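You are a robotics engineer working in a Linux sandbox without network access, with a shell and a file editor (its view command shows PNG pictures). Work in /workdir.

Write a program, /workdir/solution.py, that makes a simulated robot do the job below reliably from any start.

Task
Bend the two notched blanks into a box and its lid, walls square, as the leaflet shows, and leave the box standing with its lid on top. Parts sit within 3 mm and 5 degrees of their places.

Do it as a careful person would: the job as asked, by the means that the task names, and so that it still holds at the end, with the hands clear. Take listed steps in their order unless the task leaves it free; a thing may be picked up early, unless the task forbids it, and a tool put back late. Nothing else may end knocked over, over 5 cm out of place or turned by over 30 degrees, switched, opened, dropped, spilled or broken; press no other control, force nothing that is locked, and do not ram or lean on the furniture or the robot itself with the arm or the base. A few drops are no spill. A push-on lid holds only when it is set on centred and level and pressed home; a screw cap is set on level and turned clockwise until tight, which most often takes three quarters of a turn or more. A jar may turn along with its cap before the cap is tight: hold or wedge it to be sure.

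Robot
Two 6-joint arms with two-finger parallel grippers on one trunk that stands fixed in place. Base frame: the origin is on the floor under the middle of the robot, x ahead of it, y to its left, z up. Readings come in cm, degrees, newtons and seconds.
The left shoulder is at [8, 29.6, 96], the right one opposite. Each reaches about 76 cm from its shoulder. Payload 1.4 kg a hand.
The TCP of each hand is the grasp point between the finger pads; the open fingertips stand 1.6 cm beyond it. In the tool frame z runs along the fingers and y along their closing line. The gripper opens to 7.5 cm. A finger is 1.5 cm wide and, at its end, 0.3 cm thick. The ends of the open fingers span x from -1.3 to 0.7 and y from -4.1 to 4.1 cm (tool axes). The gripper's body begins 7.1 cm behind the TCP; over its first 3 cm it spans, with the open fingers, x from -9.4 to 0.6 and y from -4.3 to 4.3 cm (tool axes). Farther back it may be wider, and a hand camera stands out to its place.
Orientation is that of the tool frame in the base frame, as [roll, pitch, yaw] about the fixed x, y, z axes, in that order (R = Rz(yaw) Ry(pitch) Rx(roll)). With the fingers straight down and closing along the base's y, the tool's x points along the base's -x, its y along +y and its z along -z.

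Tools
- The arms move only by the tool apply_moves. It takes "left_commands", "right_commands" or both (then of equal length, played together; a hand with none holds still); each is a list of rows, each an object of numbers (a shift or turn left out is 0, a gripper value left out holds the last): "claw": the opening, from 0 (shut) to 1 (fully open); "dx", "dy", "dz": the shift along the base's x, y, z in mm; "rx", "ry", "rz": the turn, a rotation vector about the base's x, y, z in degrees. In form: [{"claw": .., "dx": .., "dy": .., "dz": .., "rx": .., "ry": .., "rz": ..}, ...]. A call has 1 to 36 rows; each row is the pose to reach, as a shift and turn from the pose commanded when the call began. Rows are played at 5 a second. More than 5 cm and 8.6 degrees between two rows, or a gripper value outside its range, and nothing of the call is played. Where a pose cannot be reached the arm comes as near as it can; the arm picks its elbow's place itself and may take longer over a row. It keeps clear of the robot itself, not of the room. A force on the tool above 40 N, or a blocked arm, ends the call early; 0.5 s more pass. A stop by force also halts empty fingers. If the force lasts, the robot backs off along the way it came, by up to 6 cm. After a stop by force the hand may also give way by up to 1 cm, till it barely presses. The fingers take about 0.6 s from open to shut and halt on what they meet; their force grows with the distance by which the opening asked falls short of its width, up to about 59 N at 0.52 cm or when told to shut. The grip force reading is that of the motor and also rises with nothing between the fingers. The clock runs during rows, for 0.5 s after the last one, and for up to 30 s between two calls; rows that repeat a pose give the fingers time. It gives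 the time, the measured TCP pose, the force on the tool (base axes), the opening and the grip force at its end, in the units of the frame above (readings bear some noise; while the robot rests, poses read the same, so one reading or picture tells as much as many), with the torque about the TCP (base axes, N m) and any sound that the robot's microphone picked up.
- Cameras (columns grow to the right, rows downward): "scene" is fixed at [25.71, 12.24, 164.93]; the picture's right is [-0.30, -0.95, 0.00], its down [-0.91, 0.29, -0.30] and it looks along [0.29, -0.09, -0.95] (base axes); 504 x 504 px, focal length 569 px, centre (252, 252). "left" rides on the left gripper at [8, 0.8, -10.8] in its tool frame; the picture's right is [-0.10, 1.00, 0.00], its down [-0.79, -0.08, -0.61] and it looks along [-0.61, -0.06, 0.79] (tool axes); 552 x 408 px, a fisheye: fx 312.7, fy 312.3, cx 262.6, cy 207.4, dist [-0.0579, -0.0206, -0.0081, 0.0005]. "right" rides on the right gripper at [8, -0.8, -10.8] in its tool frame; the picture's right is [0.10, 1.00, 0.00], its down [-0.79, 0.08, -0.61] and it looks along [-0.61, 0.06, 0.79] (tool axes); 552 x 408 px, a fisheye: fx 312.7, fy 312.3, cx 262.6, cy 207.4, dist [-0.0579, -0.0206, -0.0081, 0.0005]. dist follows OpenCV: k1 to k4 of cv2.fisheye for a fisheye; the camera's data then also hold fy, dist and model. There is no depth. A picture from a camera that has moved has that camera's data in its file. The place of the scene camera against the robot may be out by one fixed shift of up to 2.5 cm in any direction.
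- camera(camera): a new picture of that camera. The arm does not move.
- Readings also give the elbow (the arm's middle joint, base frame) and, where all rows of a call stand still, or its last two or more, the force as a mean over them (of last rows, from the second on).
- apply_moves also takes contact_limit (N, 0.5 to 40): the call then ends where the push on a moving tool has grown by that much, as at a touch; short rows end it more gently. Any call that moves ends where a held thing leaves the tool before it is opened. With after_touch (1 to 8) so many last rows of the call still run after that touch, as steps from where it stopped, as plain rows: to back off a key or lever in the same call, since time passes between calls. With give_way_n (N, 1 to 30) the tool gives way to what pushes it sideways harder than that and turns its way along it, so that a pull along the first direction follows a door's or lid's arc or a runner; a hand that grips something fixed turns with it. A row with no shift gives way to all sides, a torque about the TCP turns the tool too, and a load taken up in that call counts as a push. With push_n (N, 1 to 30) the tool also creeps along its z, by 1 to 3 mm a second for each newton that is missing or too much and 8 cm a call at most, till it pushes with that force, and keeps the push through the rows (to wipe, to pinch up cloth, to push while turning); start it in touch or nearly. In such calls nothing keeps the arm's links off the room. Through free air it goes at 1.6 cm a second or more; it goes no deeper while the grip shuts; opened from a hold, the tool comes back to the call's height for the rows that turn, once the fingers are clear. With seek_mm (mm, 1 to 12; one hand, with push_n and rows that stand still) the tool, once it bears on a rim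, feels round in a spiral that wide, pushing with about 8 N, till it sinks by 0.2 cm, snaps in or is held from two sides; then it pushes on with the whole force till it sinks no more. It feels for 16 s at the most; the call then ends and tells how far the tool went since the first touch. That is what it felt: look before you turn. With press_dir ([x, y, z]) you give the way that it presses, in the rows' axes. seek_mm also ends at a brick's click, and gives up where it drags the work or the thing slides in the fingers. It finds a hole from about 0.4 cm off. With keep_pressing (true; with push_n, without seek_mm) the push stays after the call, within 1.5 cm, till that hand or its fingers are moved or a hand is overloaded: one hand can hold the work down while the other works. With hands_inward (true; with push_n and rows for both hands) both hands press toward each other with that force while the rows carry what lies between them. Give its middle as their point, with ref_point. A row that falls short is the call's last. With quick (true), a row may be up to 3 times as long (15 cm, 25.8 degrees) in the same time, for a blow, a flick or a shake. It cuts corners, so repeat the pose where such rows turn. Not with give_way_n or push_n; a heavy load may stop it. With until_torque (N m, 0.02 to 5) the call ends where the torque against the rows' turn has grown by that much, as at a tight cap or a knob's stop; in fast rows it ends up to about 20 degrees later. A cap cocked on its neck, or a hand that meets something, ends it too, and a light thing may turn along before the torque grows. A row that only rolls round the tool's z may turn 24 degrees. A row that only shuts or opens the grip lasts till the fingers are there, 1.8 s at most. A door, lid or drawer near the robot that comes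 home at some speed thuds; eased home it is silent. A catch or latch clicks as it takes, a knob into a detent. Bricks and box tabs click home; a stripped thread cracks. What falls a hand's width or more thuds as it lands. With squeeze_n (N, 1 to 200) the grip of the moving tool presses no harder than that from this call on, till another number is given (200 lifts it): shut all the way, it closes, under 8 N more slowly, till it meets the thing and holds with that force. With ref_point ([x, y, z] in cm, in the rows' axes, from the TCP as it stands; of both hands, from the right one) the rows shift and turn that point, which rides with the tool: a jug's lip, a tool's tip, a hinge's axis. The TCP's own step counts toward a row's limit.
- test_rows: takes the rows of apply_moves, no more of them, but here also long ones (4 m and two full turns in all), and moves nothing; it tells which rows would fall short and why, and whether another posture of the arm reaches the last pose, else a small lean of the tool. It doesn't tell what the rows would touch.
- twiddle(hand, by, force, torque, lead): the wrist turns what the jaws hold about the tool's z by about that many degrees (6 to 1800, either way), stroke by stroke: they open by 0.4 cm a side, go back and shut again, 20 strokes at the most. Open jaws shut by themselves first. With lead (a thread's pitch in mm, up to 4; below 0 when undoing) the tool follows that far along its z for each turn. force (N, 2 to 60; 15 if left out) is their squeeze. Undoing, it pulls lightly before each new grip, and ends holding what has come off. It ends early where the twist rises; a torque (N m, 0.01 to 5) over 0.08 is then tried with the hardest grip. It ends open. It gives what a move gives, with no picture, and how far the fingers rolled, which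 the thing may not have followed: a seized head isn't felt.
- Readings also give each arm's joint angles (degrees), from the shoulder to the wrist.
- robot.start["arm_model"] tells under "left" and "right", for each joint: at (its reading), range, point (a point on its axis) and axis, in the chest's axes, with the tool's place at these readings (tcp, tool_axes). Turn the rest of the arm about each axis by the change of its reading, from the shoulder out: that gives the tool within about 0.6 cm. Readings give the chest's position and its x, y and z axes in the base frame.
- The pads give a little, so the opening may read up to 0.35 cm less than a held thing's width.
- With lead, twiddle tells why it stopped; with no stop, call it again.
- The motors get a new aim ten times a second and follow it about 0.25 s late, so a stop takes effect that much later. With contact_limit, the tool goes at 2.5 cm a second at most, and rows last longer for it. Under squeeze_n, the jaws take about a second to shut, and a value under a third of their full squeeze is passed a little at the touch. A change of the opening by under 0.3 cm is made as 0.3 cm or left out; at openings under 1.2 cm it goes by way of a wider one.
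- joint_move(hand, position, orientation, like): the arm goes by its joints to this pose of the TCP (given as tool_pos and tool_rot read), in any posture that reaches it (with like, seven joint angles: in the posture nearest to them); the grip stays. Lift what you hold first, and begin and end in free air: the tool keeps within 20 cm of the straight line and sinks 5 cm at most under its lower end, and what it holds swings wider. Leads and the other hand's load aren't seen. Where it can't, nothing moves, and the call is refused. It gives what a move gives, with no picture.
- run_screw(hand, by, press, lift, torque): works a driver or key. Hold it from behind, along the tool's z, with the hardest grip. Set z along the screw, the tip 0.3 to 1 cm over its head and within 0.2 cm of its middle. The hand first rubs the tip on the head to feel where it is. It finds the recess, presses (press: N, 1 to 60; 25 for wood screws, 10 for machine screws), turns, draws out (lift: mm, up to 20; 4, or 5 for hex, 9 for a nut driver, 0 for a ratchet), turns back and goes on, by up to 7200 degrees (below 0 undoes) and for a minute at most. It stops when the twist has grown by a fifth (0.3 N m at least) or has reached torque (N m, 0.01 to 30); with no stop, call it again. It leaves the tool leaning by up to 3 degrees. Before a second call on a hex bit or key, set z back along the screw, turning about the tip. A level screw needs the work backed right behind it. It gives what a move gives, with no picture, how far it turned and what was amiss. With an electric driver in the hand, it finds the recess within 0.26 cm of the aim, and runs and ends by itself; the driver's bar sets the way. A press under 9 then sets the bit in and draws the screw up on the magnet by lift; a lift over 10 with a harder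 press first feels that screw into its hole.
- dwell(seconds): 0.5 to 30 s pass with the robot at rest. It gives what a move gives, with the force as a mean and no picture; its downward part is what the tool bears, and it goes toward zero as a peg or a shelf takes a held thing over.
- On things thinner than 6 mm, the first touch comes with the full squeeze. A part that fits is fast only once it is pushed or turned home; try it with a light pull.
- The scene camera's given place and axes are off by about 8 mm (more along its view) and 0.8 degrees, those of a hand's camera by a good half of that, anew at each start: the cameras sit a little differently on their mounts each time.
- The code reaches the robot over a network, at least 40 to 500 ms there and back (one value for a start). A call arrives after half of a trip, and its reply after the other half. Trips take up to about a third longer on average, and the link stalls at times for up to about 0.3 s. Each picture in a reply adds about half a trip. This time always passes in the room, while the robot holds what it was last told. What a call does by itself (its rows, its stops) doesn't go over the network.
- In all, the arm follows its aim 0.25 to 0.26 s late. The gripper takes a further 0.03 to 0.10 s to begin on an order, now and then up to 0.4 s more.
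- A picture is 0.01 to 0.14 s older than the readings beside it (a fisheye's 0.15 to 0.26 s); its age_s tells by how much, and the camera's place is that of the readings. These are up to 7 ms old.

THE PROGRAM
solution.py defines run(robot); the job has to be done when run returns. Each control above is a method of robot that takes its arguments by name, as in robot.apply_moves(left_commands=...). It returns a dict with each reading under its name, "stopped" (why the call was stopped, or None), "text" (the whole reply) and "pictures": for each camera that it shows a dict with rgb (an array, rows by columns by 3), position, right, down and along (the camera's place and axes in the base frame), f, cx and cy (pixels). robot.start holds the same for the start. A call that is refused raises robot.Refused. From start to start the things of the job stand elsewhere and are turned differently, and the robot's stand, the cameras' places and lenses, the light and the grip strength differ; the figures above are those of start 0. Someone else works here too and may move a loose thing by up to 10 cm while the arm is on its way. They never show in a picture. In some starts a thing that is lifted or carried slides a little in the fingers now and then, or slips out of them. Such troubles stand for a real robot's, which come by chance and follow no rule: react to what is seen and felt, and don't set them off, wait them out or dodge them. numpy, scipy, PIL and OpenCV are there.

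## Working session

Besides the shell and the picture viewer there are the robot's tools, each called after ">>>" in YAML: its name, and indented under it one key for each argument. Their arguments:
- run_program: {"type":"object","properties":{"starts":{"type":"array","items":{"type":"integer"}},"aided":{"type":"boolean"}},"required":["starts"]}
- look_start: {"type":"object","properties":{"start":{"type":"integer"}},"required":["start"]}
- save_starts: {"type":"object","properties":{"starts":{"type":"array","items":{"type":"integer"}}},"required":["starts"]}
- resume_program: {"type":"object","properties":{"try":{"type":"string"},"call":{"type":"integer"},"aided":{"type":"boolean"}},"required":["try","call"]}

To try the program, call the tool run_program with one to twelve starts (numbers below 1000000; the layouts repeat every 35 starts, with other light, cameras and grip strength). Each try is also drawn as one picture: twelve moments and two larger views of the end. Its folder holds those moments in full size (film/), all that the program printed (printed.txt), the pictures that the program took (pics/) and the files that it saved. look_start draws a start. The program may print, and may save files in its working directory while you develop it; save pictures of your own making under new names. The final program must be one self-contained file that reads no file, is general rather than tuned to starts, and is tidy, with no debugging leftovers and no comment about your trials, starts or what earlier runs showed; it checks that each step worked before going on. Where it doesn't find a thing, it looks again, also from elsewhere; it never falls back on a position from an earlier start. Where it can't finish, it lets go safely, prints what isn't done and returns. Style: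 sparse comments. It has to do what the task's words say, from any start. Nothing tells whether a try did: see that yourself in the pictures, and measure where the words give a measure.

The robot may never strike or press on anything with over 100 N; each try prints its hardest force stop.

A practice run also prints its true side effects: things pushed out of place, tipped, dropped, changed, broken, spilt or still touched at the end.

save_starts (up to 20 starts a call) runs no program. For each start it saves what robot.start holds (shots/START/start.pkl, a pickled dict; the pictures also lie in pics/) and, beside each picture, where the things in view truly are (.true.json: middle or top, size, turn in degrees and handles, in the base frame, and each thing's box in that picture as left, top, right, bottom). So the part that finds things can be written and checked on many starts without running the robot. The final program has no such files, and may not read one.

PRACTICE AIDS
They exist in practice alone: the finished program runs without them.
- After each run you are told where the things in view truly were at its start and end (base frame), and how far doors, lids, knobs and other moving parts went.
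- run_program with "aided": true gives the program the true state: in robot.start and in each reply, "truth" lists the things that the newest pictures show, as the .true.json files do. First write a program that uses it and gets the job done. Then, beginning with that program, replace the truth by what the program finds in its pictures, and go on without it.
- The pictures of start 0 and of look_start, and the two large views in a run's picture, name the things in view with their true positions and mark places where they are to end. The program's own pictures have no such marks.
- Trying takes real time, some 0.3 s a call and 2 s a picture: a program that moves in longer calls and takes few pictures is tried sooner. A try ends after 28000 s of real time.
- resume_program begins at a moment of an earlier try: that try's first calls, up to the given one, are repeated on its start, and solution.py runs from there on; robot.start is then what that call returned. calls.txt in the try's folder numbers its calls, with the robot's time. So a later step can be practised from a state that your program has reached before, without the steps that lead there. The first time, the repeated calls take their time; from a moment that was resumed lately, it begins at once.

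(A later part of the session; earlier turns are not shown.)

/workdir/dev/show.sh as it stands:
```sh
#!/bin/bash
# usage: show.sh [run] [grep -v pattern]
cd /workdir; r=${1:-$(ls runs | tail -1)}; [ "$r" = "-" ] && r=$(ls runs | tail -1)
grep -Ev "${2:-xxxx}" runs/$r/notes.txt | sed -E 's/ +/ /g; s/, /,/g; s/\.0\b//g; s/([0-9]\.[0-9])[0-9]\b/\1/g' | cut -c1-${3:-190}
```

>>> resume_program:
  try: "018_start14"
  call: 304
  aided: true

```text
start 14: the program ran to its end; ended at 514 s after 32 calls; force stops 0; side effects: tin body is still touched; tin body long a is still touched; tin body long b is still touched; picture: runs/022_start14/film.png
truly, at the start (base frame, cm): wide box blank middle [47.8, 14.6, 80.4], turned -32.0 degrees; narrow lid blank middle [45.9, -8.8, 79.0], turned 33.0 degrees; second end box flap middle [40.4, 19.3, 80.4], turned to 0.0 degrees (shut 0.0, open 90.0); first long box flap middle [45.5, 10.8, 80.4], turned to 0.0 degrees (shut 0.0, open 90.0); square steel offcut middle [41.6, -49.7, 76.2], turned 174.0 degrees; square steel offcut middle [41.3, -52.2, 76.1], turned 104.0 degrees; box forming block middle [47.8, 14.6, 78.2], turned -32.0 degrees; second long box flap middle [50.2, 18.4, 80.4], turned to 0.0 degrees (shut 0.0, open 90.0); square steel offcut middle [41.5, -55.4, 76.3], turned 118.0 degrees; square steel offcut middle [44.7, -51.1, 76.2], turned 148.0 degrees; square steel offcut middle [47.9, -49.0, 76.3], turned 160.0 degrees; square steel offcut middle [40.5, -59.7, 76.1], turned 143.0 degrees; square steel offcut middle [46.5, -53.5, 76.0], turned 111.0 degrees; square steel offcut middle [44.8, -59.1, 76.3], turned 154.0 degrees; square steel offcut middle [49.7, -50.8, 76.2], turned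 137.0 degrees; first end box flap middle [55.3, 9.9, 80.4], turned to 0.0 degrees (shut 0.0, open 90.0)
truly, at the end (base frame, cm): wide box blank middle [31.6, 5.6, 90.5], turned 81.0 degrees; narrow lid blank middle [46.4, -8.7, 79.2], turned 34.0 degrees; first end box flap middle [31.4, 12.7, 89.6], turned to 90.4 degrees (shut 0.0, open 90.0); second long box flap middle [28.4, 6.0, 91.2], turned to 91.4 degrees (shut 0.0, open 90.0); first long box flap middle [32.2, 5.6, 87.4], turned to 90.2 degrees (shut 0.0, open 90.0); second end box flap middle [29.2, -1.1, 89.0], turned to 89.3 degrees (shut 0.0, open 90.0); box forming block middle [35.7, 10.1, 78.2], turned 39.0 degrees; second long lid flap middle [44.8, -6.2, 78.1], turned to 88.9 degrees (shut 0.0, open 90.0); square steel offcut middle [41.6, -49.7, 76.2], turned 174.0 degrees; lid forming block middle [46.4, -8.6, 77.5], turned 34.0 degrees; second end lid flap middle [40.4, -12.7, 78.0], turned to 89.5 degrees (shut 0.0, open 90.0); first end lid flap middle [52.4, -4.6, 78.3], turned to 92.8 degrees (shut 0.0, open 90.0); square steel offcut middle [41.3, -52.2, 76.1], turned 104.0 degrees; square steel offcut middle [44.7, -51.1, 76.2], turned 148.0 degrees; first long lid flap middle [48.1, -11.1, 78.1], turned to 89.0 degrees (shut 0.0, open 90.0); square steel offcut middle [47.9, -49.0, 76.3], turned 160.0 degrees
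truly, parts that move: second end box flap turns from 0 (shut) to 90 (open) degrees: 0 at the start, 0 to 91 on the way, 89.3 at the end; first long box flap turns from 0 (shut) to 90 (open) degrees: 0 at the start, 0 to 90.8 on the way, 90.2 at the end; second long box flap turns from 0 (shut) to 90 (open) degrees: 0 at the start, 0 to 91.4 on the way, 91.4 at the end; first end box flap turns from 0 (shut) to 90 (open) degrees: 0 at the start, 0 to 90.5 on the way, 90.4 at the end; first end lid flap turns from 0 (shut) to 90 (open) degrees: 92.8 at the start, 92.8 to 92.8 on the way, 92.8 at the end; second end lid flap turns from 0 (shut) to 90 (open) degrees: 89.5 at the start, 89.5 to 89.5 on the way, 89.5 at the end; second long lid flap turns from 0 (shut) to 90 (open) degrees: 88.9 at the start, 88.9 to 88.9 on the way, 88.9 at the end; first long lid flap turns from 0 (shut) to 90 (open) degrees: 89 at the start, 89 to 89 on the way, 89 at the end
e 1358, in see_grip
    raise Trouble(f"the {tray.name} is not seen in the {arm.side} hand")
<run_path>.Trouble: the box is not seen in the left hand
```

```bash
cd /workdir; dev/show.sh - "mount|baulk" 170 | sed 's/\[90,90,90,90\] \[0.1,0.1,0.1,0.1\]//' | awk 'NR<=2||NR>10'
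```

```text
[3] [ 0.0 0.1 0.1 -0.0 0.0 -0.1] False
[4] [-0.3 -0.0 -0.4 -0. -0.0 0.0] False
[16] cheapest set the box down 2.7
[16] cheapest turn the box over 7.2
[16] turn left [34.4 9.9 91.9] [40. 6. 75.9] 120.0
[19] see l box 0.9 115 chi 3 [-0,0.3,0,-0,-0.3,0.4] 
[21] see l box 0.9 113 chi 0 [-0.1,0,-0,-0,-0,0] 
[28] grasp 5.3 [ 0.7 -0.2 2.2] [- 91.1 90.9 90.7] [47.9 14.6 80.5] -32 180 [47.8 14.6 78.2]
[30] see l box 0.8 64 chi 20 [-6.2,-10.1,-0.4,0.2,-0.2,-0.8] 
[30] picked [90.4 91.1 90.2 90.8] [47.2 15.1 83.9] -32 168 [47.8 14.6 78.2]
[32] see l box 0.5 65 chi 26 [0.2,10.9,-0.1,0.6,-0.6,-0.1] 
[32] see l box 0.5 104 chi 19 [24.9,-21.9,-11.6,-0.2,-2,-1.8] 
Traceback (most recent call last):
 File "solution.py",line 1496,in devrun
 try: f(Proxy(robot))
 ~^^^^^^^^^^^^^^
 File "solution.py",line 1520,in run
 job.turn_over(job.box); job.cover(); job.park(*job.rig.arms)
 ~~~~~~~~~~~~~^^^^^^^^^
 File "solution.py",line 1412,in turn_over
 self.see_grip(giver)
 ~~~~~~~~~~~~~^^^^^^^
 File "solution.py",line 1358,in see_grip
 raise Trouble(f"the {tray.name} is not seen in the {arm.side} hand")
<run_path>.Trouble: the box is not seen in the left hand
```

```bash
cd /workdir; wc -l src/*.py; cat src/a_geom.py src/b_arm.py
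```

```text
   91 src/a_geom.py
  186 src/b_arm.py
  131 src/c_vision.py
  224 src/d_tray.py
  255 src/e_world.py
  218 src/f_plan.py
  364 src/g_job.py
 1469 total
"""Folds two tin blanks over their blocks, turns the box up and puts the lid on it."""
import copy
import re
from collections import namedtuple

import cv2
import numpy as np
from scipy.ndimage import map_coordinates
from scipy.spatial.distance import cdist
from scipy.spatial.transform import Rotation

# Lengths are in cm, angles in degrees, poses are 4 x 4 matrices. Most helpers also take stacks of them.


class Trouble(Exception):
    """A step went wrong."""


def vec(*v):
    return np.array(v, float)


def norm(v):
    return np.linalg.norm(v, axis=-1)


def unit(v):
    return v / (norm(v)[..., None] + 1e-12)


def rot(v):
    v = np.radians(np.asarray(v, float))
    K, t = np.cross(np.eye(3), unit(v)[..., None, :]), norm(v)[..., None, None]
    return np.eye(3) + np.sin(t) * K + (1 - np.cos(t)) * K @ K


def frame(p=(0, 0, 0), R=np.eye(3)):
    p = np.asarray(p, float)
    T = np.zeros(np.broadcast_shapes(p.shape[:-1], R.shape[:-2]) + (4, 4))
    T[..., :3, :3], T[..., :3, 3], T[..., 3, 3] = R, p, 1
    return T


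def shift(x=0.0, y=0.0, z=0.0):
    return frame(np.stack(np.broadcast_arrays(x, y, z), -1))


def turn(x=0.0, y=0.0, z=0.0):
    return frame(R=rot(np.stack(np.broadcast_arrays(x, y, z), -1)))


inv = np.linalg.inv


def apply(T, P):
    P = np.asarray(P, float)
    if P.ndim == 1:
        return T[..., :3, :3] @ P + T[..., :3, 3]
    return P @ np.swapaxes(T[..., :3, :3], -1, -2) + T[..., None, :3, 3]


def nudge(T, x):
    """T turned by x[:3] about its own origin and shifted by x[3:6], in the outer axes."""
    return frame(T[..., :3, 3] + x[..., 3:6], rot(x[..., :3]) @ T[..., :3, :3])


def between(A, B):
    return np.r_[Rotation.from_matrix(B[:3, :3] @ A[:3, :3].T).as_rotvec(degrees=True), B[:3, 3] - A[:3, 3]]


def line(A, B, step=1.0):
    d = between(A, B)
    n = int(max(norm(d[3:]), norm(d[:3]) / 4) / step) + 1
    return nudge(A, d * np.arange(1, n + 1)[:, None] / n)


def heading(T):
    return np.degrees(np.arctan2(T[1, 0], T[0, 0]))


def slant(T):
    return np.degrees(np.arccos(min(abs(T[2, 2]), 1)))


def lack(value, wanted):
    """0 where the value is as large as wanted, 1 where it is 0, and steeply more below."""
    return np.maximum(1 - value / wanted, 0) ** 2 + 30 * np.maximum(-value / wanted, 0)


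UP = vec(0, 0, 1)
DOWN = turn(y=180)


# ---------------------------------------------------------------- arms

STIFFNESS = vec(320, 320, 300, 13, 14, 10.4)  # of the motors, N m / rad
FLEX = 0.16  # what the links yield unread, as a share of what the motors yield
TIP_MIDDLE = vec(0.1, 0, 1.55)
ROW_KEYS = ("rx", "ry", "rz", "dx", "dy", "dz")


class Arm:
    """One arm. `aim` is the commanded pose; `offsets` and `local` take readings to true poses."""

    def __init__(self, rig, side):
        self.rig, self.side = rig, side
        self.sign = 1 if side == "left" else -1
        model = rig.robot.start["arm_model"][side]
        used = norm(np.array(model["axis"])) > 0.5
        chest = frame(rig.state["chest position"], np.array(rig.state["chest axes"], float).T)
        self.zero = np.array(model["at"], float)[used]
        self.limits = np.array(model["range"], float)[used]
        self.points = apply(chest, np.array(model["point"])[used])
        self.axes = unit(np.array(model["axis"], float)[used] @ chest[:3, :3].T)
        self.read()
        self.first = self.aim = self.seen_at = self.reading
        straight = np.r_[self.zero[:4], 90, self.zero[5]]  # `solve` starts from a wrist in the arm's plane
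        (self.first, self.points, self.axes), self.zero = self.chain(straight), straight
        self.offsets, self.local = np.zeros(6), np.zeros(6)
        self.mount = self.given_mount = self.view = None
        self.adrift = False

    def read(self):
        s = self.rig.state
        R = Rotation.from_euler("xyz", s[self.side + "_tool_rot"], degrees=True).as_matrix()
        self.reading = frame(s[self.side + "_tool_pos"], R)

    @property
    def gap(self):
        return float(self.rig.state[self.side + "_finger_gap"])

    @property
    def force(self):
        s = self.rig.state
        return np.array(s.get(self.side + "_mean force", s[self.side + "_force"]), float)

    @property
    def lead(self):
        return self.solve(self.aim)[0] - self.solve(self.reading)[0]

    @property
    def joints(self):
        return self.solve(self.reading)[0] + self.offsets - FLEX * self.lead

    @property
    def pose(self):
        return nudge(self.chain(self.joints)[0], self.local)

    def chain(self, q):
        """The tool's pose and each joint's point and axis at these angles."""
        T, points, axes = frame(np.zeros(q.shape[:-1] + (3,))), [], []
        for i, (p, a) in enumerate(zip(self.points, self.axes)):
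            points.append(apply(T, p))
            axes.append(T[..., :3, :3] @ a)
            R = rot(a * (q[..., i, None] - self.zero[i]))
            T = T @ frame(p - R @ p, R)
        return T @ self.first, np.stack(points, -2), np.stack(axes, -2)

    def solve(self, T):
        """Joint angles for a pose, and their least distance from a limit (negative: out of reach)."""
        P, A = self.points, self.axes
        ahead, M = np.cross(A[1], UP), T @ inv(self.first)
        wrist = P[5] + A[5] * ((P[4] - P[5]) @ A[5])
        w = apply(M, wrist) - P[0]
        swing = np.angle((w @ ahead + 1j * (w @ A[1])) / ((wrist - P[0]) @ ahead + 1j * ((wrist - P[0]) @ A[1])))
        back = rot(UP * -np.degrees(swing)[..., None])
        R, w = back @ M[..., :3, :3], (back @ w[..., None])[..., 0]

        def flat(v):
            return v @ ahead + 1j * (v @ UP)

        pitch = -np.angle(flat(R @ A[5]) / flat(A[5]))
        yaw = (np.arcsin(np.clip(R @ A[5] @ A[1], -1, 1)) - np.arcsin(A[5] @ A[1])) * np.sign(np.cross(A[4], A[5]) @ A[1])
        rest = rot(A[4] * -np.degrees(yaw)[..., None]) @ rot(A[1] * -np.degrees(pitch)[..., None]) @ R @ A[4]
        roll = np.arctan2(rest @ np.cross(A[5], A[4]), rest @ A[4])
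        upper, fore = flat(P[2] - P[1]), flat(P[3] - P[2])
        span = flat(w) - flat(wrist - P[3]) * np.exp(-1j * pitch) - flat(P[1] - P[0])
        cosine = (abs(span) ** 2 - abs(upper) ** 2 - abs(fore) ** 2) / (2 * abs(upper) * abs(fore))
        bend = np.arccos(np.clip(cosine, -1, 1))
        elbow = bend + np.angle(fore / upper)
        lift = -np.angle(span / (upper + fore * np.exp(-1j * elbow)))
        q = self.zero + np.degrees(np.stack([swing * A[0, 2], lift, elbow, pitch - lift - elbow, yaw, roll], -1))
        q = (q + 180) % 360 - 180
        room = np.minimum(q - self.limits[:, 0], self.limits[:, 1] - q).min(-1)
        return q, np.minimum(room, np.where(cosine < 1, np.degrees(bend) - 20, -20 * cosine))

    def levers(self, q):
        """Each joint's torque per newton at the fingertips."""
        T, points, axes = self.chain(q)
        return np.cross(axes, apply(T, TIP_MIDDLE)[..., None, :] - points) / 100

    def yielding(self, q, force):
        """How far each joint's aim has to lead for the fingertips to push with this force."""
        return np.degrees((self.levers(q) * force[..., None, :]).sum(-1) / STIFFNESS) * (1 + FLEX)

    def stiffness(self, q):
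        """The fingertips' stiffness matrix in N / cm."""
        levers = self.levers(q)
        return inv(100 * (1 + FLEX) * (np.swapaxes(levers, -1, -2) / STIFFNESS) @ levers + 1e-6 * np.eye(3))

    def aims(self, T, force=None):
        """The poses to command for these true poses."""
        q = self.solve(nudge(T, -self.local))[0]
        return self.chain(q - self.offsets + (0 if force is None else self.yielding(q, force)))[0]

    def reachable(self, T):
        q, room = self.solve(T)
        return T if room > 2 else self.chain(np.clip(q, self.limits[:, 0] + 2, self.limits[:, 1] - 2))[0]

    def slide(self, T, step=1.0):
        """A straight move through free air."""
        return self.rig.move({self: self.aims(line(self.pose, T, step))})

    def anchor(self):
        """After a stop the commanded pose is only roughly known; a joint move sets it anew."""
        angles = Rotation.from_matrix(self.aim[:3, :3]).as_euler("xyz", degrees=True)
        try:
            self.rig.note_reply(self.rig.robot.joint_move(hand=self.side, position=self.aim[:3, 3].tolist(), orientation=angles.tolist(),
                                                          like=list(self.rig.state[self.side + "_joint angles"])))
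            self.adrift = False
        except self.rig.robot.Refused:
            self.aim = self.reading

    def settle(self, T, within=0.07, tries=3):
        """Moves on until the tool is there, as friction leaves it short of its aim."""
        for _ in range(tries):
            e = between(self.pose, T)
            if np.abs(e[3:]).max() < within and np.abs(e[:3]).max() < 8 * within:
                break
            self.rig.move({self: [nudge(self.aim, 0.8 * e)]})

    def jaws(self, gap, **options):
        return self.rig.move({self: [self.aim]}, gap=gap, **options)


class Rig:
    def __init__(self, robot):
        self.robot = robot
        self.state = dict(robot.start)
        self.left, self.right = self.arms = Arm(self, "left"), Arm(self, "right")

    def other(self, arm):
        return self.right if arm is self.left else self.left

    def note_reply(self, reply):
        self.state = {**{key: value for key, value in self.state.items() if "mean" not in key}, **reply}
        for arm in self.arms:
            arm.read()

    def move(self, paths, step=4.5, rows=1, gap=None, **options):
        """Plays the paths (arm: aims) together; tells whether they ran to their ends."""
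        plans = {}
        for arm, path in paths.items():
            plan = plans[arm] = [arm.aim]
            for T in path:
                d = between(plan[-1], arm.reachable(T))
                n = max(int(max(norm(d[:3]) / 8, norm(d[3:]) / step)) + 1, rows)
                plan += list(nudge(plan[-1], d * np.arange(1, n + 1)[:, None] / n))
        count = max(map(len, plans.values())) + 1
        for first in range(0, count, 36):
            played = {arm: [plan[min(i, len(plan) - 1)] for i in range(first, min(first + 36, count) + 1)] for arm, plan in plans.items()}
            claw = {} if gap is None else {"claw": gap / 7.5}
            commands = {arm.side + "_commands": [dict(zip(ROW_KEYS, (between(arm.aim, T) * (1, 1, 1, 10, 10, 10)).tolist()), **claw)
                                                 for T in poses[1:]] for arm, poses in played.items()}
            reply = self.robot.apply_moves(**commands, **options)
            self.note_reply(reply)
            short = {key.split()[0]: re.search(r"row (\d+)", str(text)) for key, text in reply.items() if "hand out of reach" in key}
            row = min([int(match[1]) for match in short.values() if match], default=min(count - first, 36))
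            for arm, poses in played.items():
                arm.aim, arm.adrift = poses[row], arm.adrift or bool(reply["stopped"] or short)
                if reply["stopped"]:
                    arm.aim = arm.reading
                elif arm.side in short:
                    arm.aim = min(line(poses[row], poses[row - 1], 0.1), key=lambda T: norm(between(T, arm.reading)))
            if reply["stopped"] or short:
                return False
        return True
```

```bash
cd /workdir; cat src/c_vision.py src/d_tray.py
```

```text
# ---------------------------------------------------------------- pictures

class View:
    """A picture with its lens; `pose` takes camera axes to the frame of the readings."""

    def __init__(self, picture):
        self.data = picture
        u, _, vt = np.linalg.svd(np.stack([picture[k] for k in ("right", "down", "along")], 1))
        self.pose = frame(picture["position"], u @ vt)
        rgb = picture["rgb"].astype("f4")
        self.grey = cv2.GaussianBlur(rgb.mean(2), (0, 0), 0.5)
        self.warmth = cv2.GaussianBlur(np.log((rgb[..., 0] + 8) / (rgb[..., 2] + 8)), (0, 0), 0.9)
        self.hidden = np.zeros(self.grey.shape, "u1")
        if picture.get("model") == "fisheye":
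            v, u = np.indices(self.grey.shape)
            self.hidden[np.hypot(u - picture["cx"], v - picture["cy"]) > 0.88 * picture["f"]] = 1

    def pixels(self, Q):
        d = self.data
        x, y, z = Q[..., 0], Q[..., 1], Q[..., 2]
        if d.get("model") == "fisheye":
            r = np.hypot(x, y) + 1e-12
            t = np.minimum(np.arctan2(r, z), 1.35)
            k, t2 = d["dist"], t * t
            s = t * (1 + t2 * (k[0] + t2 * (k[1] + t2 * (k[2] + t2 * k[3])))) / r
        else:
            s = 1 / np.maximum(z, 1e-3)
        return np.stack([d["cx"] + d["f"] * s * x, d["cy"] + d.get("fy", d["f"]) * s * y], -1)

    def project(self, P):
        return self.pixels(apply(inv(self.pose), P))

    def normals(self, Q, along):
        u = self.pixels(Q)
        d = unit(self.pixels(Q + 0.01 * along) - u)
        return u, np.c_[-d[:, 1], d[:, 0]]

    def hide(self, pieces, grow):
        """Marks the outlines of convex pieces, given in camera axes, as not to be used."""
        for Q in pieces:
            Q = Q[Q[:, 2] > 0.5]
            if len(Q) > 2:
                hull = cv2.convexHull(np.round(self.pixels(Q)).astype("i4"))
                cv2.fillPoly(self.hidden, [hull], 1)
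                cv2.polylines(self.hidden, [hull], True, 1, 2 * grow + 1)


def sample(image, u, order=1, outside=None):
    mode = dict(mode="nearest") if outside is None else dict(cval=outside)
    return map_coordinates(image, [u[..., 1], u[..., 0]], order=order, **mode)


def peaks(strength, steps):
    """Place and height of each row's highest value, to a fraction of a step."""
    i, k = np.arange(len(strength)), np.clip(strength.argmax(1), 1, len(steps) - 2)
    a, b, c = strength[i, k - 1], strength[i, k], strength[i, k + 1]
    part = np.clip(0.5 * (a - c) / (np.minimum(a - 2 * b + c, 0) - 1e-9), -1, 1)
    return steps[k] + part * (steps[1] - steps[0]), b


def slopes(f, n, h=1e-3):
    r = f(np.zeros(n))
    return r, np.stack([(f(h * e) - r) / h for e in np.eye(n)], 1)


# ---------------------------------------------------------------- the gripper's shape

FRONT, TIP = 0.62, 1.5


def finger_outer(z):
    return 0.287 + 0.175 * (TIP - z) + 0.238 * np.maximum(0, -1.18 - z)


def finger_back(z):
    return -0.618 - 0.98 * (1.3 - z) + 0.0373 * z * z


def finger_outline(gap):
    """Points and directions along the fingers' outline, as the hand's own camera sees it."""
    points, along = [], []
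    for s in (-1, 1):
        curves = ((lambda z: np.c_[FRONT + 0 * z, s * (gap / 2 + finger_outer(z)), z], np.arange(1.3, -5.1, -0.2), s),
                  (lambda z: np.c_[finger_back(z), s * (gap / 2 + 0.034 - 0.054 * z), z], np.arange(0.9, -3, -0.2), -s))
        for curve, z, way in curves:
            points.append(curve(z))
            along.append(way * unit(curve(z + 0.01) - curve(z)))
        points.append([(FRONT, s * (gap / 2 + y), TIP) for y in (0.07, 0.09, 0.11)])
        along.append([(0, -1, 0)] * 3)
    return np.vstack(points), np.vstack(along)


def cuboid(x, y, z):
    return np.array([(a, b, c) for a in np.linspace(*x, 4) for b in np.linspace(*y, 4) for c in np.linspace(*z, 4)])


def gripper_pieces(gap):
    """Convex pieces of fingers and body in the tool frame."""
    pieces = []
    for s in (-1, 1):
        for span in ((1.6, -1.18), (-1.18, -5.3), (-5.3, -7.1)):
            pieces.append(np.array([(x, s * (gap / 2 + y), z) for z in np.linspace(*span, 4)
                                    for x, y in ((FRONT, 0), (FRONT, min(finger_outer(z), 2.5)), (finger_back(z) - 0.1, 0))]))
    return pieces + [cuboid((-9.4, 0.9), (-5, 5), (-10, -6.6))]


def find_mount(view, given, gap):
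    """The camera's true pose in the tool frame, from where it sees the fingers; None if unclear."""
    P, along = finger_outline(gap)
    Q = apply(inv(given), P)
    _, n = view.normals(Q, along @ given[:3, :3])
    grid = np.arange(-1.8, 1.81, 0.12)
    moves = np.stack(np.meshgrid(grid, grid, np.arange(-2, 2.01, 0.4)), -1).reshape(-1, 3)
    u, log = view.pixels(Q[None, ::2] - moves[:, None]), np.log(view.grey + 5)
    score = np.minimum(sample(log, u + 3 * n[::2], 0) - sample(log, u - 3 * n[::2], 0), 0.8).mean(1)
    x = np.r_[0, 0, 0, given[:3, :3] @ moves[score.argmax()]]
    prior = 1 / vec(0.3, 0.3, 0.3, 0.6, 0.6, 0.6) ** 2
    for reach in (7, 5, 3, 3, 2, 2, 2):
        T = nudge(given, x)
        u, n = view.normals(apply(inv(T), P), along @ T[:3, :3])
        steps = np.arange(-reach - 1, reach + 1.01, 0.5)
        grey = sample(view.grey, u[:, None] + n[:, None] * steps[:, None])
        off, rise = peaks(grey[:, 2:] - grey[:, :-2], steps[1:-1])
        r, J = slopes(lambda d: ((view.pixels(apply(inv(nudge(given, x + d)), P)) - u) * n).sum(1) - off, 6)
        w = 2.0 * (rise > 8) / (1 + (r / (0.25 * reach)) ** 2)
        x = x - np.linalg.solve(J.T @ (J * w[:, None]) + np.diag(prior), J.T @ (w * r) + prior * x)
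    good = (np.abs(r) < 0.6) & (rise > 8)
    tips = ((np.abs(r) < 1) & (rise > 6))[P[:, 2] == TIP].reshape(2, 3).sum(1)
    return nudge(given, x) if good.mean() > 0.55 and tips.min() >= 2 else None


# ---------------------------------------------------------------- the blanks

SHEET = 0.07
FAR, LEFT, NEAR, RIGHT = range(4)
OUTWARD = np.array([(1, 0, 0), (0, 1, 0), (-1, 0, 0), (0, -1, 0)], float)
HINGE = np.cross(UP, OUTWARD)


class Tray:
    """A blank: its floor is the x-y plane of `pose`, and its four flaps fold toward -z."""

    def __init__(self, name, length, width, wall, block_height):
        self.name, self.wall, self.block_height = name, wall, block_height
        self.reach = vec(length, width, length, width) / 2
        self.span = vec(width, length, width, length) / 2
        self.angles = np.zeros(4)
        self.seat = self.holder = self.vacated = None
        self.torque, self.grip_depth = 0.07 * self.span, 0.4 + 0.6 * wall
        rows = []
        for i, span in enumerate(self.span):
            for u in np.arange(0.25 - span, span - 0.2, 0.25):
                rows += [(i, u, wall, 0), (i, u, 0, 2)]
            rows += [(i, s * span, r, s) for r in np.arange(0.3, wall - 0.15, 0.2) for s in (-1, 1)]
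        rows = np.array(sorted(rows, key=lambda row: (row[0], row[3])))
        self.flap, self.u, self.r = rows[:, 0].astype(int), rows[:, 1], rows[:, 2]
        self.kind = rows[:, 3].astype(int)
        self.edge = 4 * self.flap + self.kind + 1

    @property
    def pose(self):
        return self.seat if self.holder is None else self.holder.pose @ self.seat

    @pose.setter
    def pose(self, T):
        self.seat = T if self.holder is None else inv(self.holder.pose) @ T

    @property
    def rim_up(self):
        return self.pose[2, 2] < 0

    @property
    def held_by_rim(self):
        return self.seat[2, 2] > 0

    @property
    def block(self):
        """The pose of the top of its forming block."""
        return self.pose if self.vacated is None else self.vacated

    def axes(self, angles):
        """Each flap's direction from its hinge, and its outer normal."""
        c, s = np.cos(np.radians(angles))[:, None], np.sin(np.radians(angles))[:, None]
        return c * OUTWARD - s * UP, s * OUTWARD + c * UP

    def points(self, angles):
        i = self.flap
        return self.reach[i, None] * OUTWARD[i] + self.u[:, None] * HINGE[i] + self.r[:, None] * self.axes(angles)[0][i]

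    def plates(self, angles):
        """Middle and half sides of the floor and the flaps."""
        way = self.axes(angles)[0] * self.wall / 2
        return [(0 * UP, self.reach[0] * OUTWARD[0], self.reach[1] * OUTWARD[1])] + [
            (self.reach[i] * OUTWARD[i] + way[i], way[i], self.span[i] * HINGE[i]) for i in range(4)]

    def hull(self):
        """Points all over the folded tray, in its own frame."""
        return cuboid((-self.reach[0], self.reach[0]), (-self.reach[1], self.reach[1]), (-self.wall, 0))

    def block_plates(self):
        x, y, z = (self.reach[0] - 0.1) * OUTWARD[0], (self.reach[1] - 0.1) * OUTWARD[1], UP * (self.block_height / 2 - 0.05)
        middle = -UP * (self.block_height / 2 + 0.05)
        return [(middle + s * n, a, b) for n, a, b in ((x, y, z), (y, x, z), (z, x, y)) for s in (-1, 1)]


def placed(T, plates):
    return [(apply(T, c), T[:3, :3] @ a, T[:3, :3] @ b) for c, a, b in plates]


def blocked(Q, plates, slack):
    """Which of these points, in camera axes, lie behind one of the plates."""
    hit, distance = np.zeros(len(Q), bool), np.linalg.norm(Q, axis=1)
    for c, a, b in plates:
        n = unit(np.cross(a, b))
        t = (c @ n) / (Q @ n + 1e-9)
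        X = t[:, None] * Q - c
        hit |= ((t > 0) & ((1 - t) * distance > 0.35) & (np.abs(X @ unit(a)) < np.linalg.norm(a) + slack)
                & (np.abs(X @ unit(b)) < np.linalg.norm(b) + slack))
    return hit


def visible_edges(view, tray, T, angles, others):
    """The tray's edge samples that the view shows: index, thickness offset, pixel, outward normal."""
    X = inv(view.pose) @ T
    i, kind = tray.flap, tray.kind
    way, face = (v[i] for v in tray.axes(angles))
    fold, side = (kind == 2)[:, None], (np.abs(kind) == 1)[:, None]
    Q = apply(X, tray.points(angles))
    sight = unit(-Q) @ X[:3, :3]
    along = np.where(side, way, HINGE[i])
    outward = np.where(fold, unit(face + UP), np.where(side, kind[:, None] * HINGE[i], way))
    across = np.cross(along, sight)
    across *= np.sign((across * outward).sum(1))[:, None]
    extra = SHEET / 2 * np.where(fold, face + UP, face * np.sign((face * across).sum(1))[:, None])
    Q = Q + extra @ X[:3, :3].T
    u, n = view.normals(Q, along @ X[:3, :3].T)
    n *= np.sign(((view.pixels(Q + 0.01 * across @ X[:3, :3].T) - u) * n).sum(1))[:, None]
    seen = (sample(view.hidden, u, 0, 1) == 0) & (np.abs((along * sight).sum(1)) < 0.93)
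    seen &= (kind != 2) | ((angles[i] > 25) & (np.maximum(sight[:, 2], (sight * face).sum(1)) > 0.05))
    seen &= ~blocked(Q, placed(X, tray.plates(angles)), -0.02) & ~blocked(Q, placed(inv(view.pose), others), 0.1)
    return np.flatnonzero(seen), extra[seen], u[seen], n[seen]


def edge_strength(view, u, n, steps):
    """How strongly brightness and colour change at each step along the normals."""
    line = u[:, None] + n[:, None] * np.r_[steps[0] - 0.5, steps, steps[-1] + 0.5][:, None]
    grey, warmth = sample(view.grey, line), sample(view.warmth, line)
    light = np.abs(grey[:, 2:] - grey[:, :-2]) / (grey.mean(1, keepdims=True) + 25)
    return light + np.maximum(warmth[:, 2:] - warmth[:, :-2], 0)


def misses(view, tray, T, angles, edges):
    """How the samples move along their normals as the tray's pose and angles change."""
    index, extra, u, n = edges

    def across(d):
        Q = apply(inv(view.pose) @ nudge(T, d), tray.points(angles + d[6:])[index] + extra)
        return (view.pixels(Q) * n).sum(1)

    return slopes(across, 10)[1]


def rough_fits(view, tray, spread, others):
    """Changes of pose and angles, drawn from their spread, that lay many samples on edges."""
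    edges = visible_edges(view, tray, tray.pose, tray.angles, others)
    if len(edges[0]) < 25:
        return []
    J, root = misses(view, tray, tray.pose, tray.angles, edges), np.linalg.cholesky(spread)
    steps, rng, fits = np.arange(-60, 60.1, 0.5), np.random.default_rng(0), []
    strength = np.minimum(edge_strength(view, edges[2], edges[3], steps), 0.15).astype("f4")
    wide = np.sqrt(((J @ root) ** 2).sum(1).mean())
    for blur in (0.6, 0.25):
        z = 1.3 * rng.standard_normal((600, 10))
        for shrink in (1, 0.6, 0.35, 0.2, 0.1):
            width = 2 * max(1, blur * shrink * wide)
            soft = cv2.GaussianBlur(cv2.dilate(strength, np.ones((1, 2 * int(width / 2) + 1))), (0, 1), width / 2)
            at = np.clip(np.round(z @ (J @ root).T * 2).astype(int) + 120, 0, 240)
            best = z[np.argsort((z * z).sum(1) * 0.0005 - soft[np.arange(len(J)), at].mean(1))[:15]]
            z = np.vstack([best, np.repeat(best, 39, 0) + 0.5 * shrink * rng.standard_normal((585, 10))])
        fits.append(root @ z[0])
    return fits


def swung_flaps(view, tray, x, doubt, others):
    """The change x with each doubtful flap swung to where its edges show best."""
    x, steps = x.copy(), np.arange(-1.5, 1.6, 0.5)
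    for flap in np.flatnonzero(doubt > 4):
        scores = {}
        for angle in range(0, 94, 3):
            x[6 + flap] = change = angle - tray.angles[flap]
            if abs(change) < 4 * doubt[flap]:
                index, _, u, n = visible_edges(view, tray, nudge(tray.pose, x), tray.angles + x[6:], others)
                own = (tray.flap[index] == flap) & (tray.kind[index] != 2)
                strength = edge_strength(view, u[own], n[own], steps).max(1)
                scores[change] = (np.minimum(strength / 0.05, 2) - 1).sum() - 0.5 * (change / doubt[flap]) ** 2
        x[6 + flap] = max(scores, key=scores.get, default=0)
    return x


def fit_tray(view, tray, T, spread, others=(), x=np.zeros(10), reaches=(7, 5, 4, 3, 2, 2, 1.5)):
    """Lays the tray's edges on the picture's. Returns the change of pose and angles, the picture's
    information about it, and the share and number of the visible samples that found an edge."""
    prior = inv(spread)
    for reach in reaches:
        pose, angles = nudge(T, x), tray.angles + x[6:]
        edges = index, _, u, n = visible_edges(view, tray, pose, angles, others)
        if len(index) < 25:
            return x, np.zeros((10, 10)), 0.0, 0
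        steps = np.arange(-reach - 0.5, reach + 0.51, 0.5)
        close = (tray.edge[index, None] == tray.edge[index]) & (np.abs(index[:, None] - index) <= 2)
        strength = close @ edge_strength(view, u, n, steps) / close.sum(1, keepdims=True)
        off, height = peaks(np.sqrt(strength) * np.exp(-0.25 * (steps / (reach + 1)) ** 2), steps)
        clear = (height > 0.17) & (np.abs(off) < reach + 0.2)
        trust = clear * np.minimum(height / 0.3, 1) ** 2
        # Samples on one edge share their errors, so a long edge counts for less than its length.
        trust = trust / (0.15 + 0.08 * np.bincount(tray.edge[index], trust, 16)[tray.edge[index]])
        J, d = misses(view, tray, pose, angles, edges), np.zeros(10)
        for scale in (0.6, 0.35, 0.25, 0.25):
            w = trust / (1 + ((J @ d - off) / max(scale * reach, 0.5)) ** 2)
            information = J.T @ (J * w[:, None])
            d = np.linalg.solve(information + prior, J.T @ (w * off) - prior @ x)
        x = x + d
    found = clear & (np.abs(J @ d - off) < 0.9)
    return x, information, found.mean(), int(found.sum())


def search(view, tray, height):
    """Likely places of the tray's top outline at this height, anywhere on the near part of the bench."""
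    cell = 0.3
    X, Y = np.meshgrid(np.arange(12, 78, cell), np.arange(-52, 52, cell), indexing="ij")
    u = view.project(np.stack([X, Y, X * 0 + height], -1))
    usable = cv2.erode((sample(view.hidden, u, 0, 1) == 0).astype("u1"), np.ones((5, 5), "u1"))
    light, warmth = (np.gradient(cv2.GaussianBlur(sample(m, u), (0, 0), 1.0)) for m in (np.log(view.grey + 20), view.warmth))
    outline = (tray.kind == 2) == (tray.angles[tray.flap] > 30)
    P = tray.points(tray.angles)[outline]
    normal = np.where((np.abs(tray.kind) == 1)[:, None], tray.kind[:, None] * HINGE[tray.flap], OUTWARD[tray.flap])[outline]
    best = []
    for yaw in range(-90, 90, 4):
        R, score = rot((0, 0, yaw)), 0
        for out in OUTWARD:
            a, b, _ = R @ out
            edge = (np.minimum(np.abs(a * light[0] + b * light[1]) / 0.06, 1)
                    + np.clip((a * warmth[0] + b * warmth[1]) / 0.025, -1, 1)) / 2
            kernel = np.zeros((81, 81), "f4")
            np.add.at(kernel, tuple(np.round(P[normal @ out > 0.5] @ R.T / cell).astype(int).T[:2] + 40), 1 / len(P))
            score = score + cv2.filter2D(np.where(usable, edge, 0.2).astype("f4"), -1, kernel, borderType=cv2.BORDER_CONSTANT)
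        k = np.unravel_index(score.argmax(), score.shape)
        best.append((float(score[k]), shift(X[k], Y[k], height) @ turn(z=yaw)))
    poses = []
    for score, T in sorted(best, key=lambda b: -b[0]):
        if score > 0.3 and all(np.linalg.norm(between(T, other)[3:]) > 2 for other in poses):
            poses.append(T)
    return poses[:3]
```

```bash
cd /workdir; cat src/e_world.py
```

```text
# ---------------------------------------------------------------- what is where

JOINT_ERROR = vec(1.0, 1.4, 1.6, 3.0, 1.7, 2.7)
LOCAL_ERROR = vec(0.4, 0.4, 0.3, 0.1, 0.1, 0.13)


def hand_spheres(gap):
    """Centres and radii in the tool frame; the fingers come first."""
    rows = [(x, s * (gap / 2 + y), z, 0.05 * (1.5 - z)) for z in (1.5, 0.5, -0.7, -2, -3.8, -5.8) for s in (-1, 1)
            for x, y in ((FRONT, min(finger_outer(z), 2) - 0.1), (finger_back(z), 0.1), (finger_back(z) / 2, finger_outer(z) / 2))]
    rows += [(x, y, -8.5, 1.9) for x in (-0.9, -4.4, -7.9) for y in (-3.2, 0, 3.2)]
    rows += [(-4.4, 0, z, 3.3) for z in (-11.5, -14.5, -17.5)]
    rows += [(1.5, 0, -12, 1.2), (4.5, 0, -12, 1.2), (8.7, 0, -11.7, 2.6)]
    return np.array(rows)[:, :3], np.array(rows)[:, 3]


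FINGERS = slice(0, 36)


def arm_spheres(arm, q, gap, load=None):
    T, points, axes = arm.chain(q)
    centres, radii = hand_spheres(gap)
    if load is not None:
        centres, radii = np.vstack([centres, apply(load.seat, load.hull())]), np.r_[radii, np.full(64, 0.5)]
    shoulder, elbow, wrist, motor = (points[..., i, :] for i in (1, 2, 3, 4))
    links = [motor, motor + 2.2 * unit(motor - apply(T, (-4.4, 0, -16.7))), wrist, (motor + wrist) / 2]
    links += [wrist + t * (elbow - wrist) for t in (0.2, 0.4, 0.6, 0.8, 1)] + [(shoulder + elbow) / 2]
    return np.concatenate([apply(T, centres), np.stack(links, -2)], -2), np.r_[radii, 3.6, 3.6, 4.3, 3.6, 3.8, 3.8, 3.8, 4, 5, 4.5]


def apart(a, b):
    """The least distance between two sets of spheres, for each set in the stack `a`."""
    d = cdist(a[0].reshape(-1, 3), b[0]).reshape(a[0].shape[:-1] + (-1,))
    return (d - a[1][:, None] - b[1]).min((-1, -2))


def distance(P, solids):
    d = np.full(P.shape[:-1], 99.0)
    for T, half in solids:
        q = np.abs((P - T[:3, 3]) @ T[:3, :3]) - half
        d = np.minimum(d, norm(np.maximum(q, 0)) + np.minimum(q.max(-1), 0))
    return d


def sheet_solids(tray, but=None):
    return [(frame(c, np.stack([unit(a), unit(b), unit(np.cross(a, b))], 1)), vec(norm(a), norm(b), SHEET / 2))
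            for i, (c, a, b) in enumerate(placed(tray.pose, tray.plates(tray.angles))) if i - 1 != but]


def block_solid(tray):
    return tray.block @ shift(z=-tray.block_height / 2 - 0.05), vec(tray.reach[0] - 0.1, tray.reach[1] - 0.1, tray.block_height / 2)


class World:
    """The parts' poses and the arms' errors, kept by one Kalman filter."""

    def __init__(self, rig):
        self.rig = rig
        self.box, self.lid = self.trays = Tray("box", 14.0, 5.4, 3.6, 4.4), Tray("lid", 14.4, 5.8, 2.2, 3.0)
        self.slot = {rig.left: 0, rig.right: 12, self.box: 24, self.lid: 34}
        self.spread = np.diag(np.r_[JOINT_ERROR, LOCAL_ERROR, JOINT_ERROR, LOCAL_ERROR, np.ones(20)] ** 2)
        for tray in self.trays:
            self.forget(self.part(tray, 6, 4), 0.1)
        self.baulk = self.bare = None

    @property
    def known(self):
        return [tray for tray in self.trays if tray.seat is not None]

    @property
    def bench(self):
        return np.mean([tray.block[2, 3] - tray.block_height - SHEET / 2 for tray in self.known] or [76])

    def load(self, arm):
        return next((tray for tray in self.trays if tray.holder is arm), None)

    def part(self, tray, first=0, count=10):
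        return np.arange(count) + self.slot[tray] + first

    def forget(self, i, doubt):
        self.spread[i, :] = self.spread[:, i] = 0
        self.spread[i, i] = np.square(doubt)

    def loosen(self, tray, tilt=0.0, yaw=0.0, xy=0.0, z=0.0):
        i = self.part(tray, 0, 6)
        self.spread[i, i] += vec(tilt, tilt, yaw, xy, xy, z) ** 2

    def place(self, tray, T, tilt, yaw, xy, z):
        tray.pose = T
        self.forget(self.part(tray, 0, 6), vec(tilt, tilt, yaw, xy, xy, z))

    def hand_over(self, tray, arm):
        """From now on the tray rides in this hand, or with None rests where it is."""
        T = tray.pose
        tray.vacated, tray.holder = tray.block, arm
        self.place(tray, T, 2, 2, 0.5, 0.5)

    def swing(self, tray, flap, angle, doubt):
        tray.angles[flap] = np.clip(angle, 0, 90)
        self.forget(self.part(tray, 6 + flap, 1), doubt)

    def unsettle(self, arm, fresh=False):
        """Under a changing load the joints' play shifts the hand unread."""
        i = self.part(arm, 6, 6)
        if fresh:
            arm.local = np.zeros(6)
            self.forget(i, LOCAL_ERROR)
        else:
            self.spread[i, i] += vec(0.7, 0.7, 0.7, 0.3, 0.3, 0.3) ** 2

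    def flap_doubt(self, tray):
        return np.sqrt(np.diag(self.spread)[self.part(tray, 6, 4)])

    def picture(self, camera):
        return View(self.rig.robot.camera(camera=camera)["pictures"][camera])

    def view(self, arm):
        """A new picture of this hand's camera, posed in the true frame, with the robot masked out."""
        view = self.picture(arm.side)
        arm.reading = view.pose @ inv(arm.given_mount)
        d, i = between(arm.seen_at, arm.reading), self.part(arm, 6, 6)
        lasting = np.exp(-norm(d[3:]) / 12 - norm(d[:3]) / 35)
        arm.seen_at, arm.local = arm.reading, arm.local * lasting
        self.spread[i, :] *= lasting
        self.spread[:, i] *= lasting
        self.spread[i, i] += (1 - lasting ** 2) * LOCAL_ERROR ** 2
        view.pose = arm.pose @ arm.mount
        view.hide([apply(inv(arm.mount), P) for P in gripper_pieces(arm.gap)], 3)
        arm.view, other = copy.deepcopy(view), self.rig.other(arm)
        centres, radii = arm_spheres(other, other.joints, other.gap)
        balls = centres[FINGERS.stop:, None] + radii[FINGERS.stop:, None, None] * unit(cuboid((-1, 1), (-1, 1), (-1, 1)))
        view.hide([apply(inv(view.pose), P) for P in [apply(other.pose, P) for P in gripper_pieces(other.gap)] + list(balls)], 6)
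        return view

    def screens(self, tray):
        """Whatever else may hide this tray's edges."""
        plates = [p for other in self.known for p in placed(other.block, other.block_plates())]
        return plates + [p for other in self.known if other is not tray for p in placed(other.pose, other.plates(other.angles))]

    def relative(self, arm, tray):
        """How the filter's state changes the tray as this arm's hand sees it."""
        H, origin = np.zeros((10, len(self.spread))), tray.pose[:3, 3]
        H[:, self.part(tray)] = np.eye(10)
        for each, sign in [(arm, -1)] + [(tray.holder, 1)] * (tray.holder is not None):
            T, points, axes = each.chain(each.joints)
            points, axes = np.vstack([points] + [T[:3, 3]] * 3), np.vstack([axes, np.eye(3)])
            H[:6, self.part(each, 0, 9)] += sign * np.c_[axes, np.radians(np.cross(axes, origin - points))].T
            H[3:6, self.part(each, 9, 3)] += sign * np.eye(3)
        return H

    def doubt(self, arm, tray):
        H = self.relative(arm, tray)
        return float(np.sqrt(np.trace((H @ self.spread @ H.T)[3:6, 3:6])))

    def observe(self, arm, view, tray, least=0.75):
        """Corrects the state by the tray's edges in this view; tells whether they were found."""
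        view.pose = arm.pose @ arm.mount
        H, others = self.relative(arm, tray), self.screens(tray)
        S = H @ self.spread @ H.T + 1e-6 * np.eye(10)
        fits = [fit_tray(view, tray, tray.pose, S, others, x) for x in [np.zeros(10)] + rough_fits(view, tray, S, others)]

        def merit(fit):
            return fit[3] * fit[2] ** 2 - 0.5 * fit[0] @ inv(S) @ fit[0]

        if self.flap_doubt(tray).max() > 4:
            x = swung_flaps(view, tray, max(fits, key=merit)[0], self.flap_doubt(tray), others)
            fits.append(fit_tray(view, tray, tray.pose, S, others, x, (3, 2, 2, 1.5)))
        x, information, share, count = max(fits, key=merit)
        keep(side=arm.side, name=tray.name, cam=view.pose, T=tray.pose, angles=tray.angles, S=S, x=x, others=others, share=share, count=count, hidden=cv2.imencode('.png', view.hidden)[1])  # dev
        note('  see', arm.side[0], tray.name, float(share), count, 'chi', round(x @ inv(S) @ x), x[:6].round(1).tolist(), (tray.angles + x[6:]).round().astype(int).tolist(), np.sqrt(np.diag(inv(inv(S) + information)))[6:].round(1).tolist())  # dev
        if share < least or count < 40 or x @ inv(S) @ x > 80:
            return False
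        gain = self.spread @ H.T @ inv(S)
        self.spread = self.spread - gain @ (S - inv(inv(S) + information)) @ gain.T
        self.spread = (self.spread + self.spread.T) / 2
        d = gain @ x
        for each in self.known:
            each.pose, each.angles = nudge(each.pose, d[self.part(each)]), each.angles + d[self.part(each, 6, 4)]
        for each in self.rig.arms:
            each.offsets, each.local = each.offsets + d[self.part(each, 0, 6)], each.local + d[self.part(each, 6, 6)]
        return True

    def look(self, arm, tray):
        return self.observe(arm, self.view(arm), tray)

    def find(self, arm, view, tray):
        """Searches the whole view for the tray; tells whether it is there."""
        view.pose, upright = arm.pose @ arm.mount, tray.vacated is not None
        bench, fits = self.bench, []
        spread = np.diag(np.r_[3, 3, 4, 1, 1, 1.5, np.minimum(self.flap_doubt(tray), 10)] ** 2)
        for T in search(view, tray, bench + (tray.wall if upright else tray.block_height)):
            lying = shift(z=-tray.wall) @ turn(x=180) if upright else np.eye(4)
            x, _, share, count = fit_tray(view, tray, T @ lying, spread)
            if share > 0.8 and count > 80:
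                T = nudge(T @ lying, x)
                fits.append((share * count, frame(T[:3, 3]) @ turn(z=(heading(T) + 90) % 180 - 90) @ frame(R=lying[:3, :3])))
        if not fits:
            return False
        before = tray.pose, self.spread.copy()
        self.place(tray, max(fits, key=lambda fit: fit[0])[1], 0.2, 4, 2.5, 2)
        if self.observe(arm, view, tray):
            return True
        tray.pose, self.spread = before
        return False

    def find_baulk(self, view):
        """The front foot of the dark timber behind the blanks."""
        x, yaw, y = np.meshgrid(np.arange(44, 80, 0.25), np.arange(-10, 10.1, 1), np.arange(-22, 30, 1.0), indexing="ij")
        x = x - y * np.tan(np.radians(yaw))
        u = [view.project(np.stack([x + dx, y, 0 * y + self.bench], -1)) for dx in (-0.7, 0.7, 4)]
        before, foot, face = (sample(np.log(view.grey + 10), v) for v in u)
        seen = sum(sample(view.hidden, v, 0, 1) for v in u) == 0
        score = (np.clip(before - np.maximum(foot, face), 0, 1) * seen).sum(-1) / (seen.sum(-1) + 6)
        k = np.unravel_index(score.argmax(), score.shape)
        note('baulk', float(score[k]), float(x[k][22]), float(yaw[k][0]))  # dev
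        if score[k] > 0.25:
            self.baulk = shift(x[k][22], 0, self.bench) @ turn(z=yaw[k][0])

    def find_room(self, views):
        """A map of how far each place on the bench is from anything that doesn't look like bare bench."""
        P = np.stack(np.meshgrid(np.arange(10, 70, 0.5), np.arange(-40, 50, 0.5), [self.bench], indexing="ij"), -1)[:, :, 0]
        off, bare = distance(P, [block_solid(tray) for tray in self.known]), np.zeros(P.shape[:2], bool)
        for view in views:
            u = view.project(P)
            seen = sample(view.hidden, u, 0, 1) == 0
            around = seen & (off > 3) & (off < 9)
            if around.sum() > 200:
                light, warmth = np.log(sample(view.grey, u) + 10), sample(view.warmth, u)
                bare |= seen & (np.abs(light - np.median(light[around])) < 0.28) & (np.abs(warmth - np.median(warmth[around])) < 0.13)
        bare = cv2.medianBlur(bare.astype("u1"), 3)
        self.bare = cv2.distanceTransform(np.pad(bare[1:-1, 1:-1], 1), cv2.DIST_L2, 5) / 2

    def margin(self, P):
        """How far these points are from anything else on the bench."""
        return np.minimum(sample(self.bare, (P[..., 1::-1] - (-40, 10)) * 2, 1, 0), distance(P, self.solids()))

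    def solids(self, but=()):
        fixed = []
        if self.baulk is not None:
            fixed += [(self.baulk @ shift(15, 0, 4.5), vec(15, 70, 4.5)),
                      (self.baulk @ shift(1.6, 0, 9) @ turn(y=16) @ shift(10, 0, 15), vec(10, 70, 15))]
        for tray in self.known:
            fixed += [block_solid(tray)] * (tray not in but or tray.vacated is not None) + sheet_solids(tray) * (tray not in but)
        return fixed

    def room(self, spheres, touched=None, carried=None):
        """The free distance around an arm; its fingers may be at the `touched` tray."""
        P, radii = spheres
        d = np.minimum(distance(P, self.solids((touched, carried))), P[..., 2] - self.bench - np.where(radii > 1, 1.0, -0.8))
        if touched is not None:
            body = P[..., FINGERS.stop:, :]
            d[..., FINGERS.stop:] = np.minimum(d[..., FINGERS.stop:], distance(body, sheet_solids(touched) + [block_solid(touched)]))
        return (d - radii).min(-1)
```

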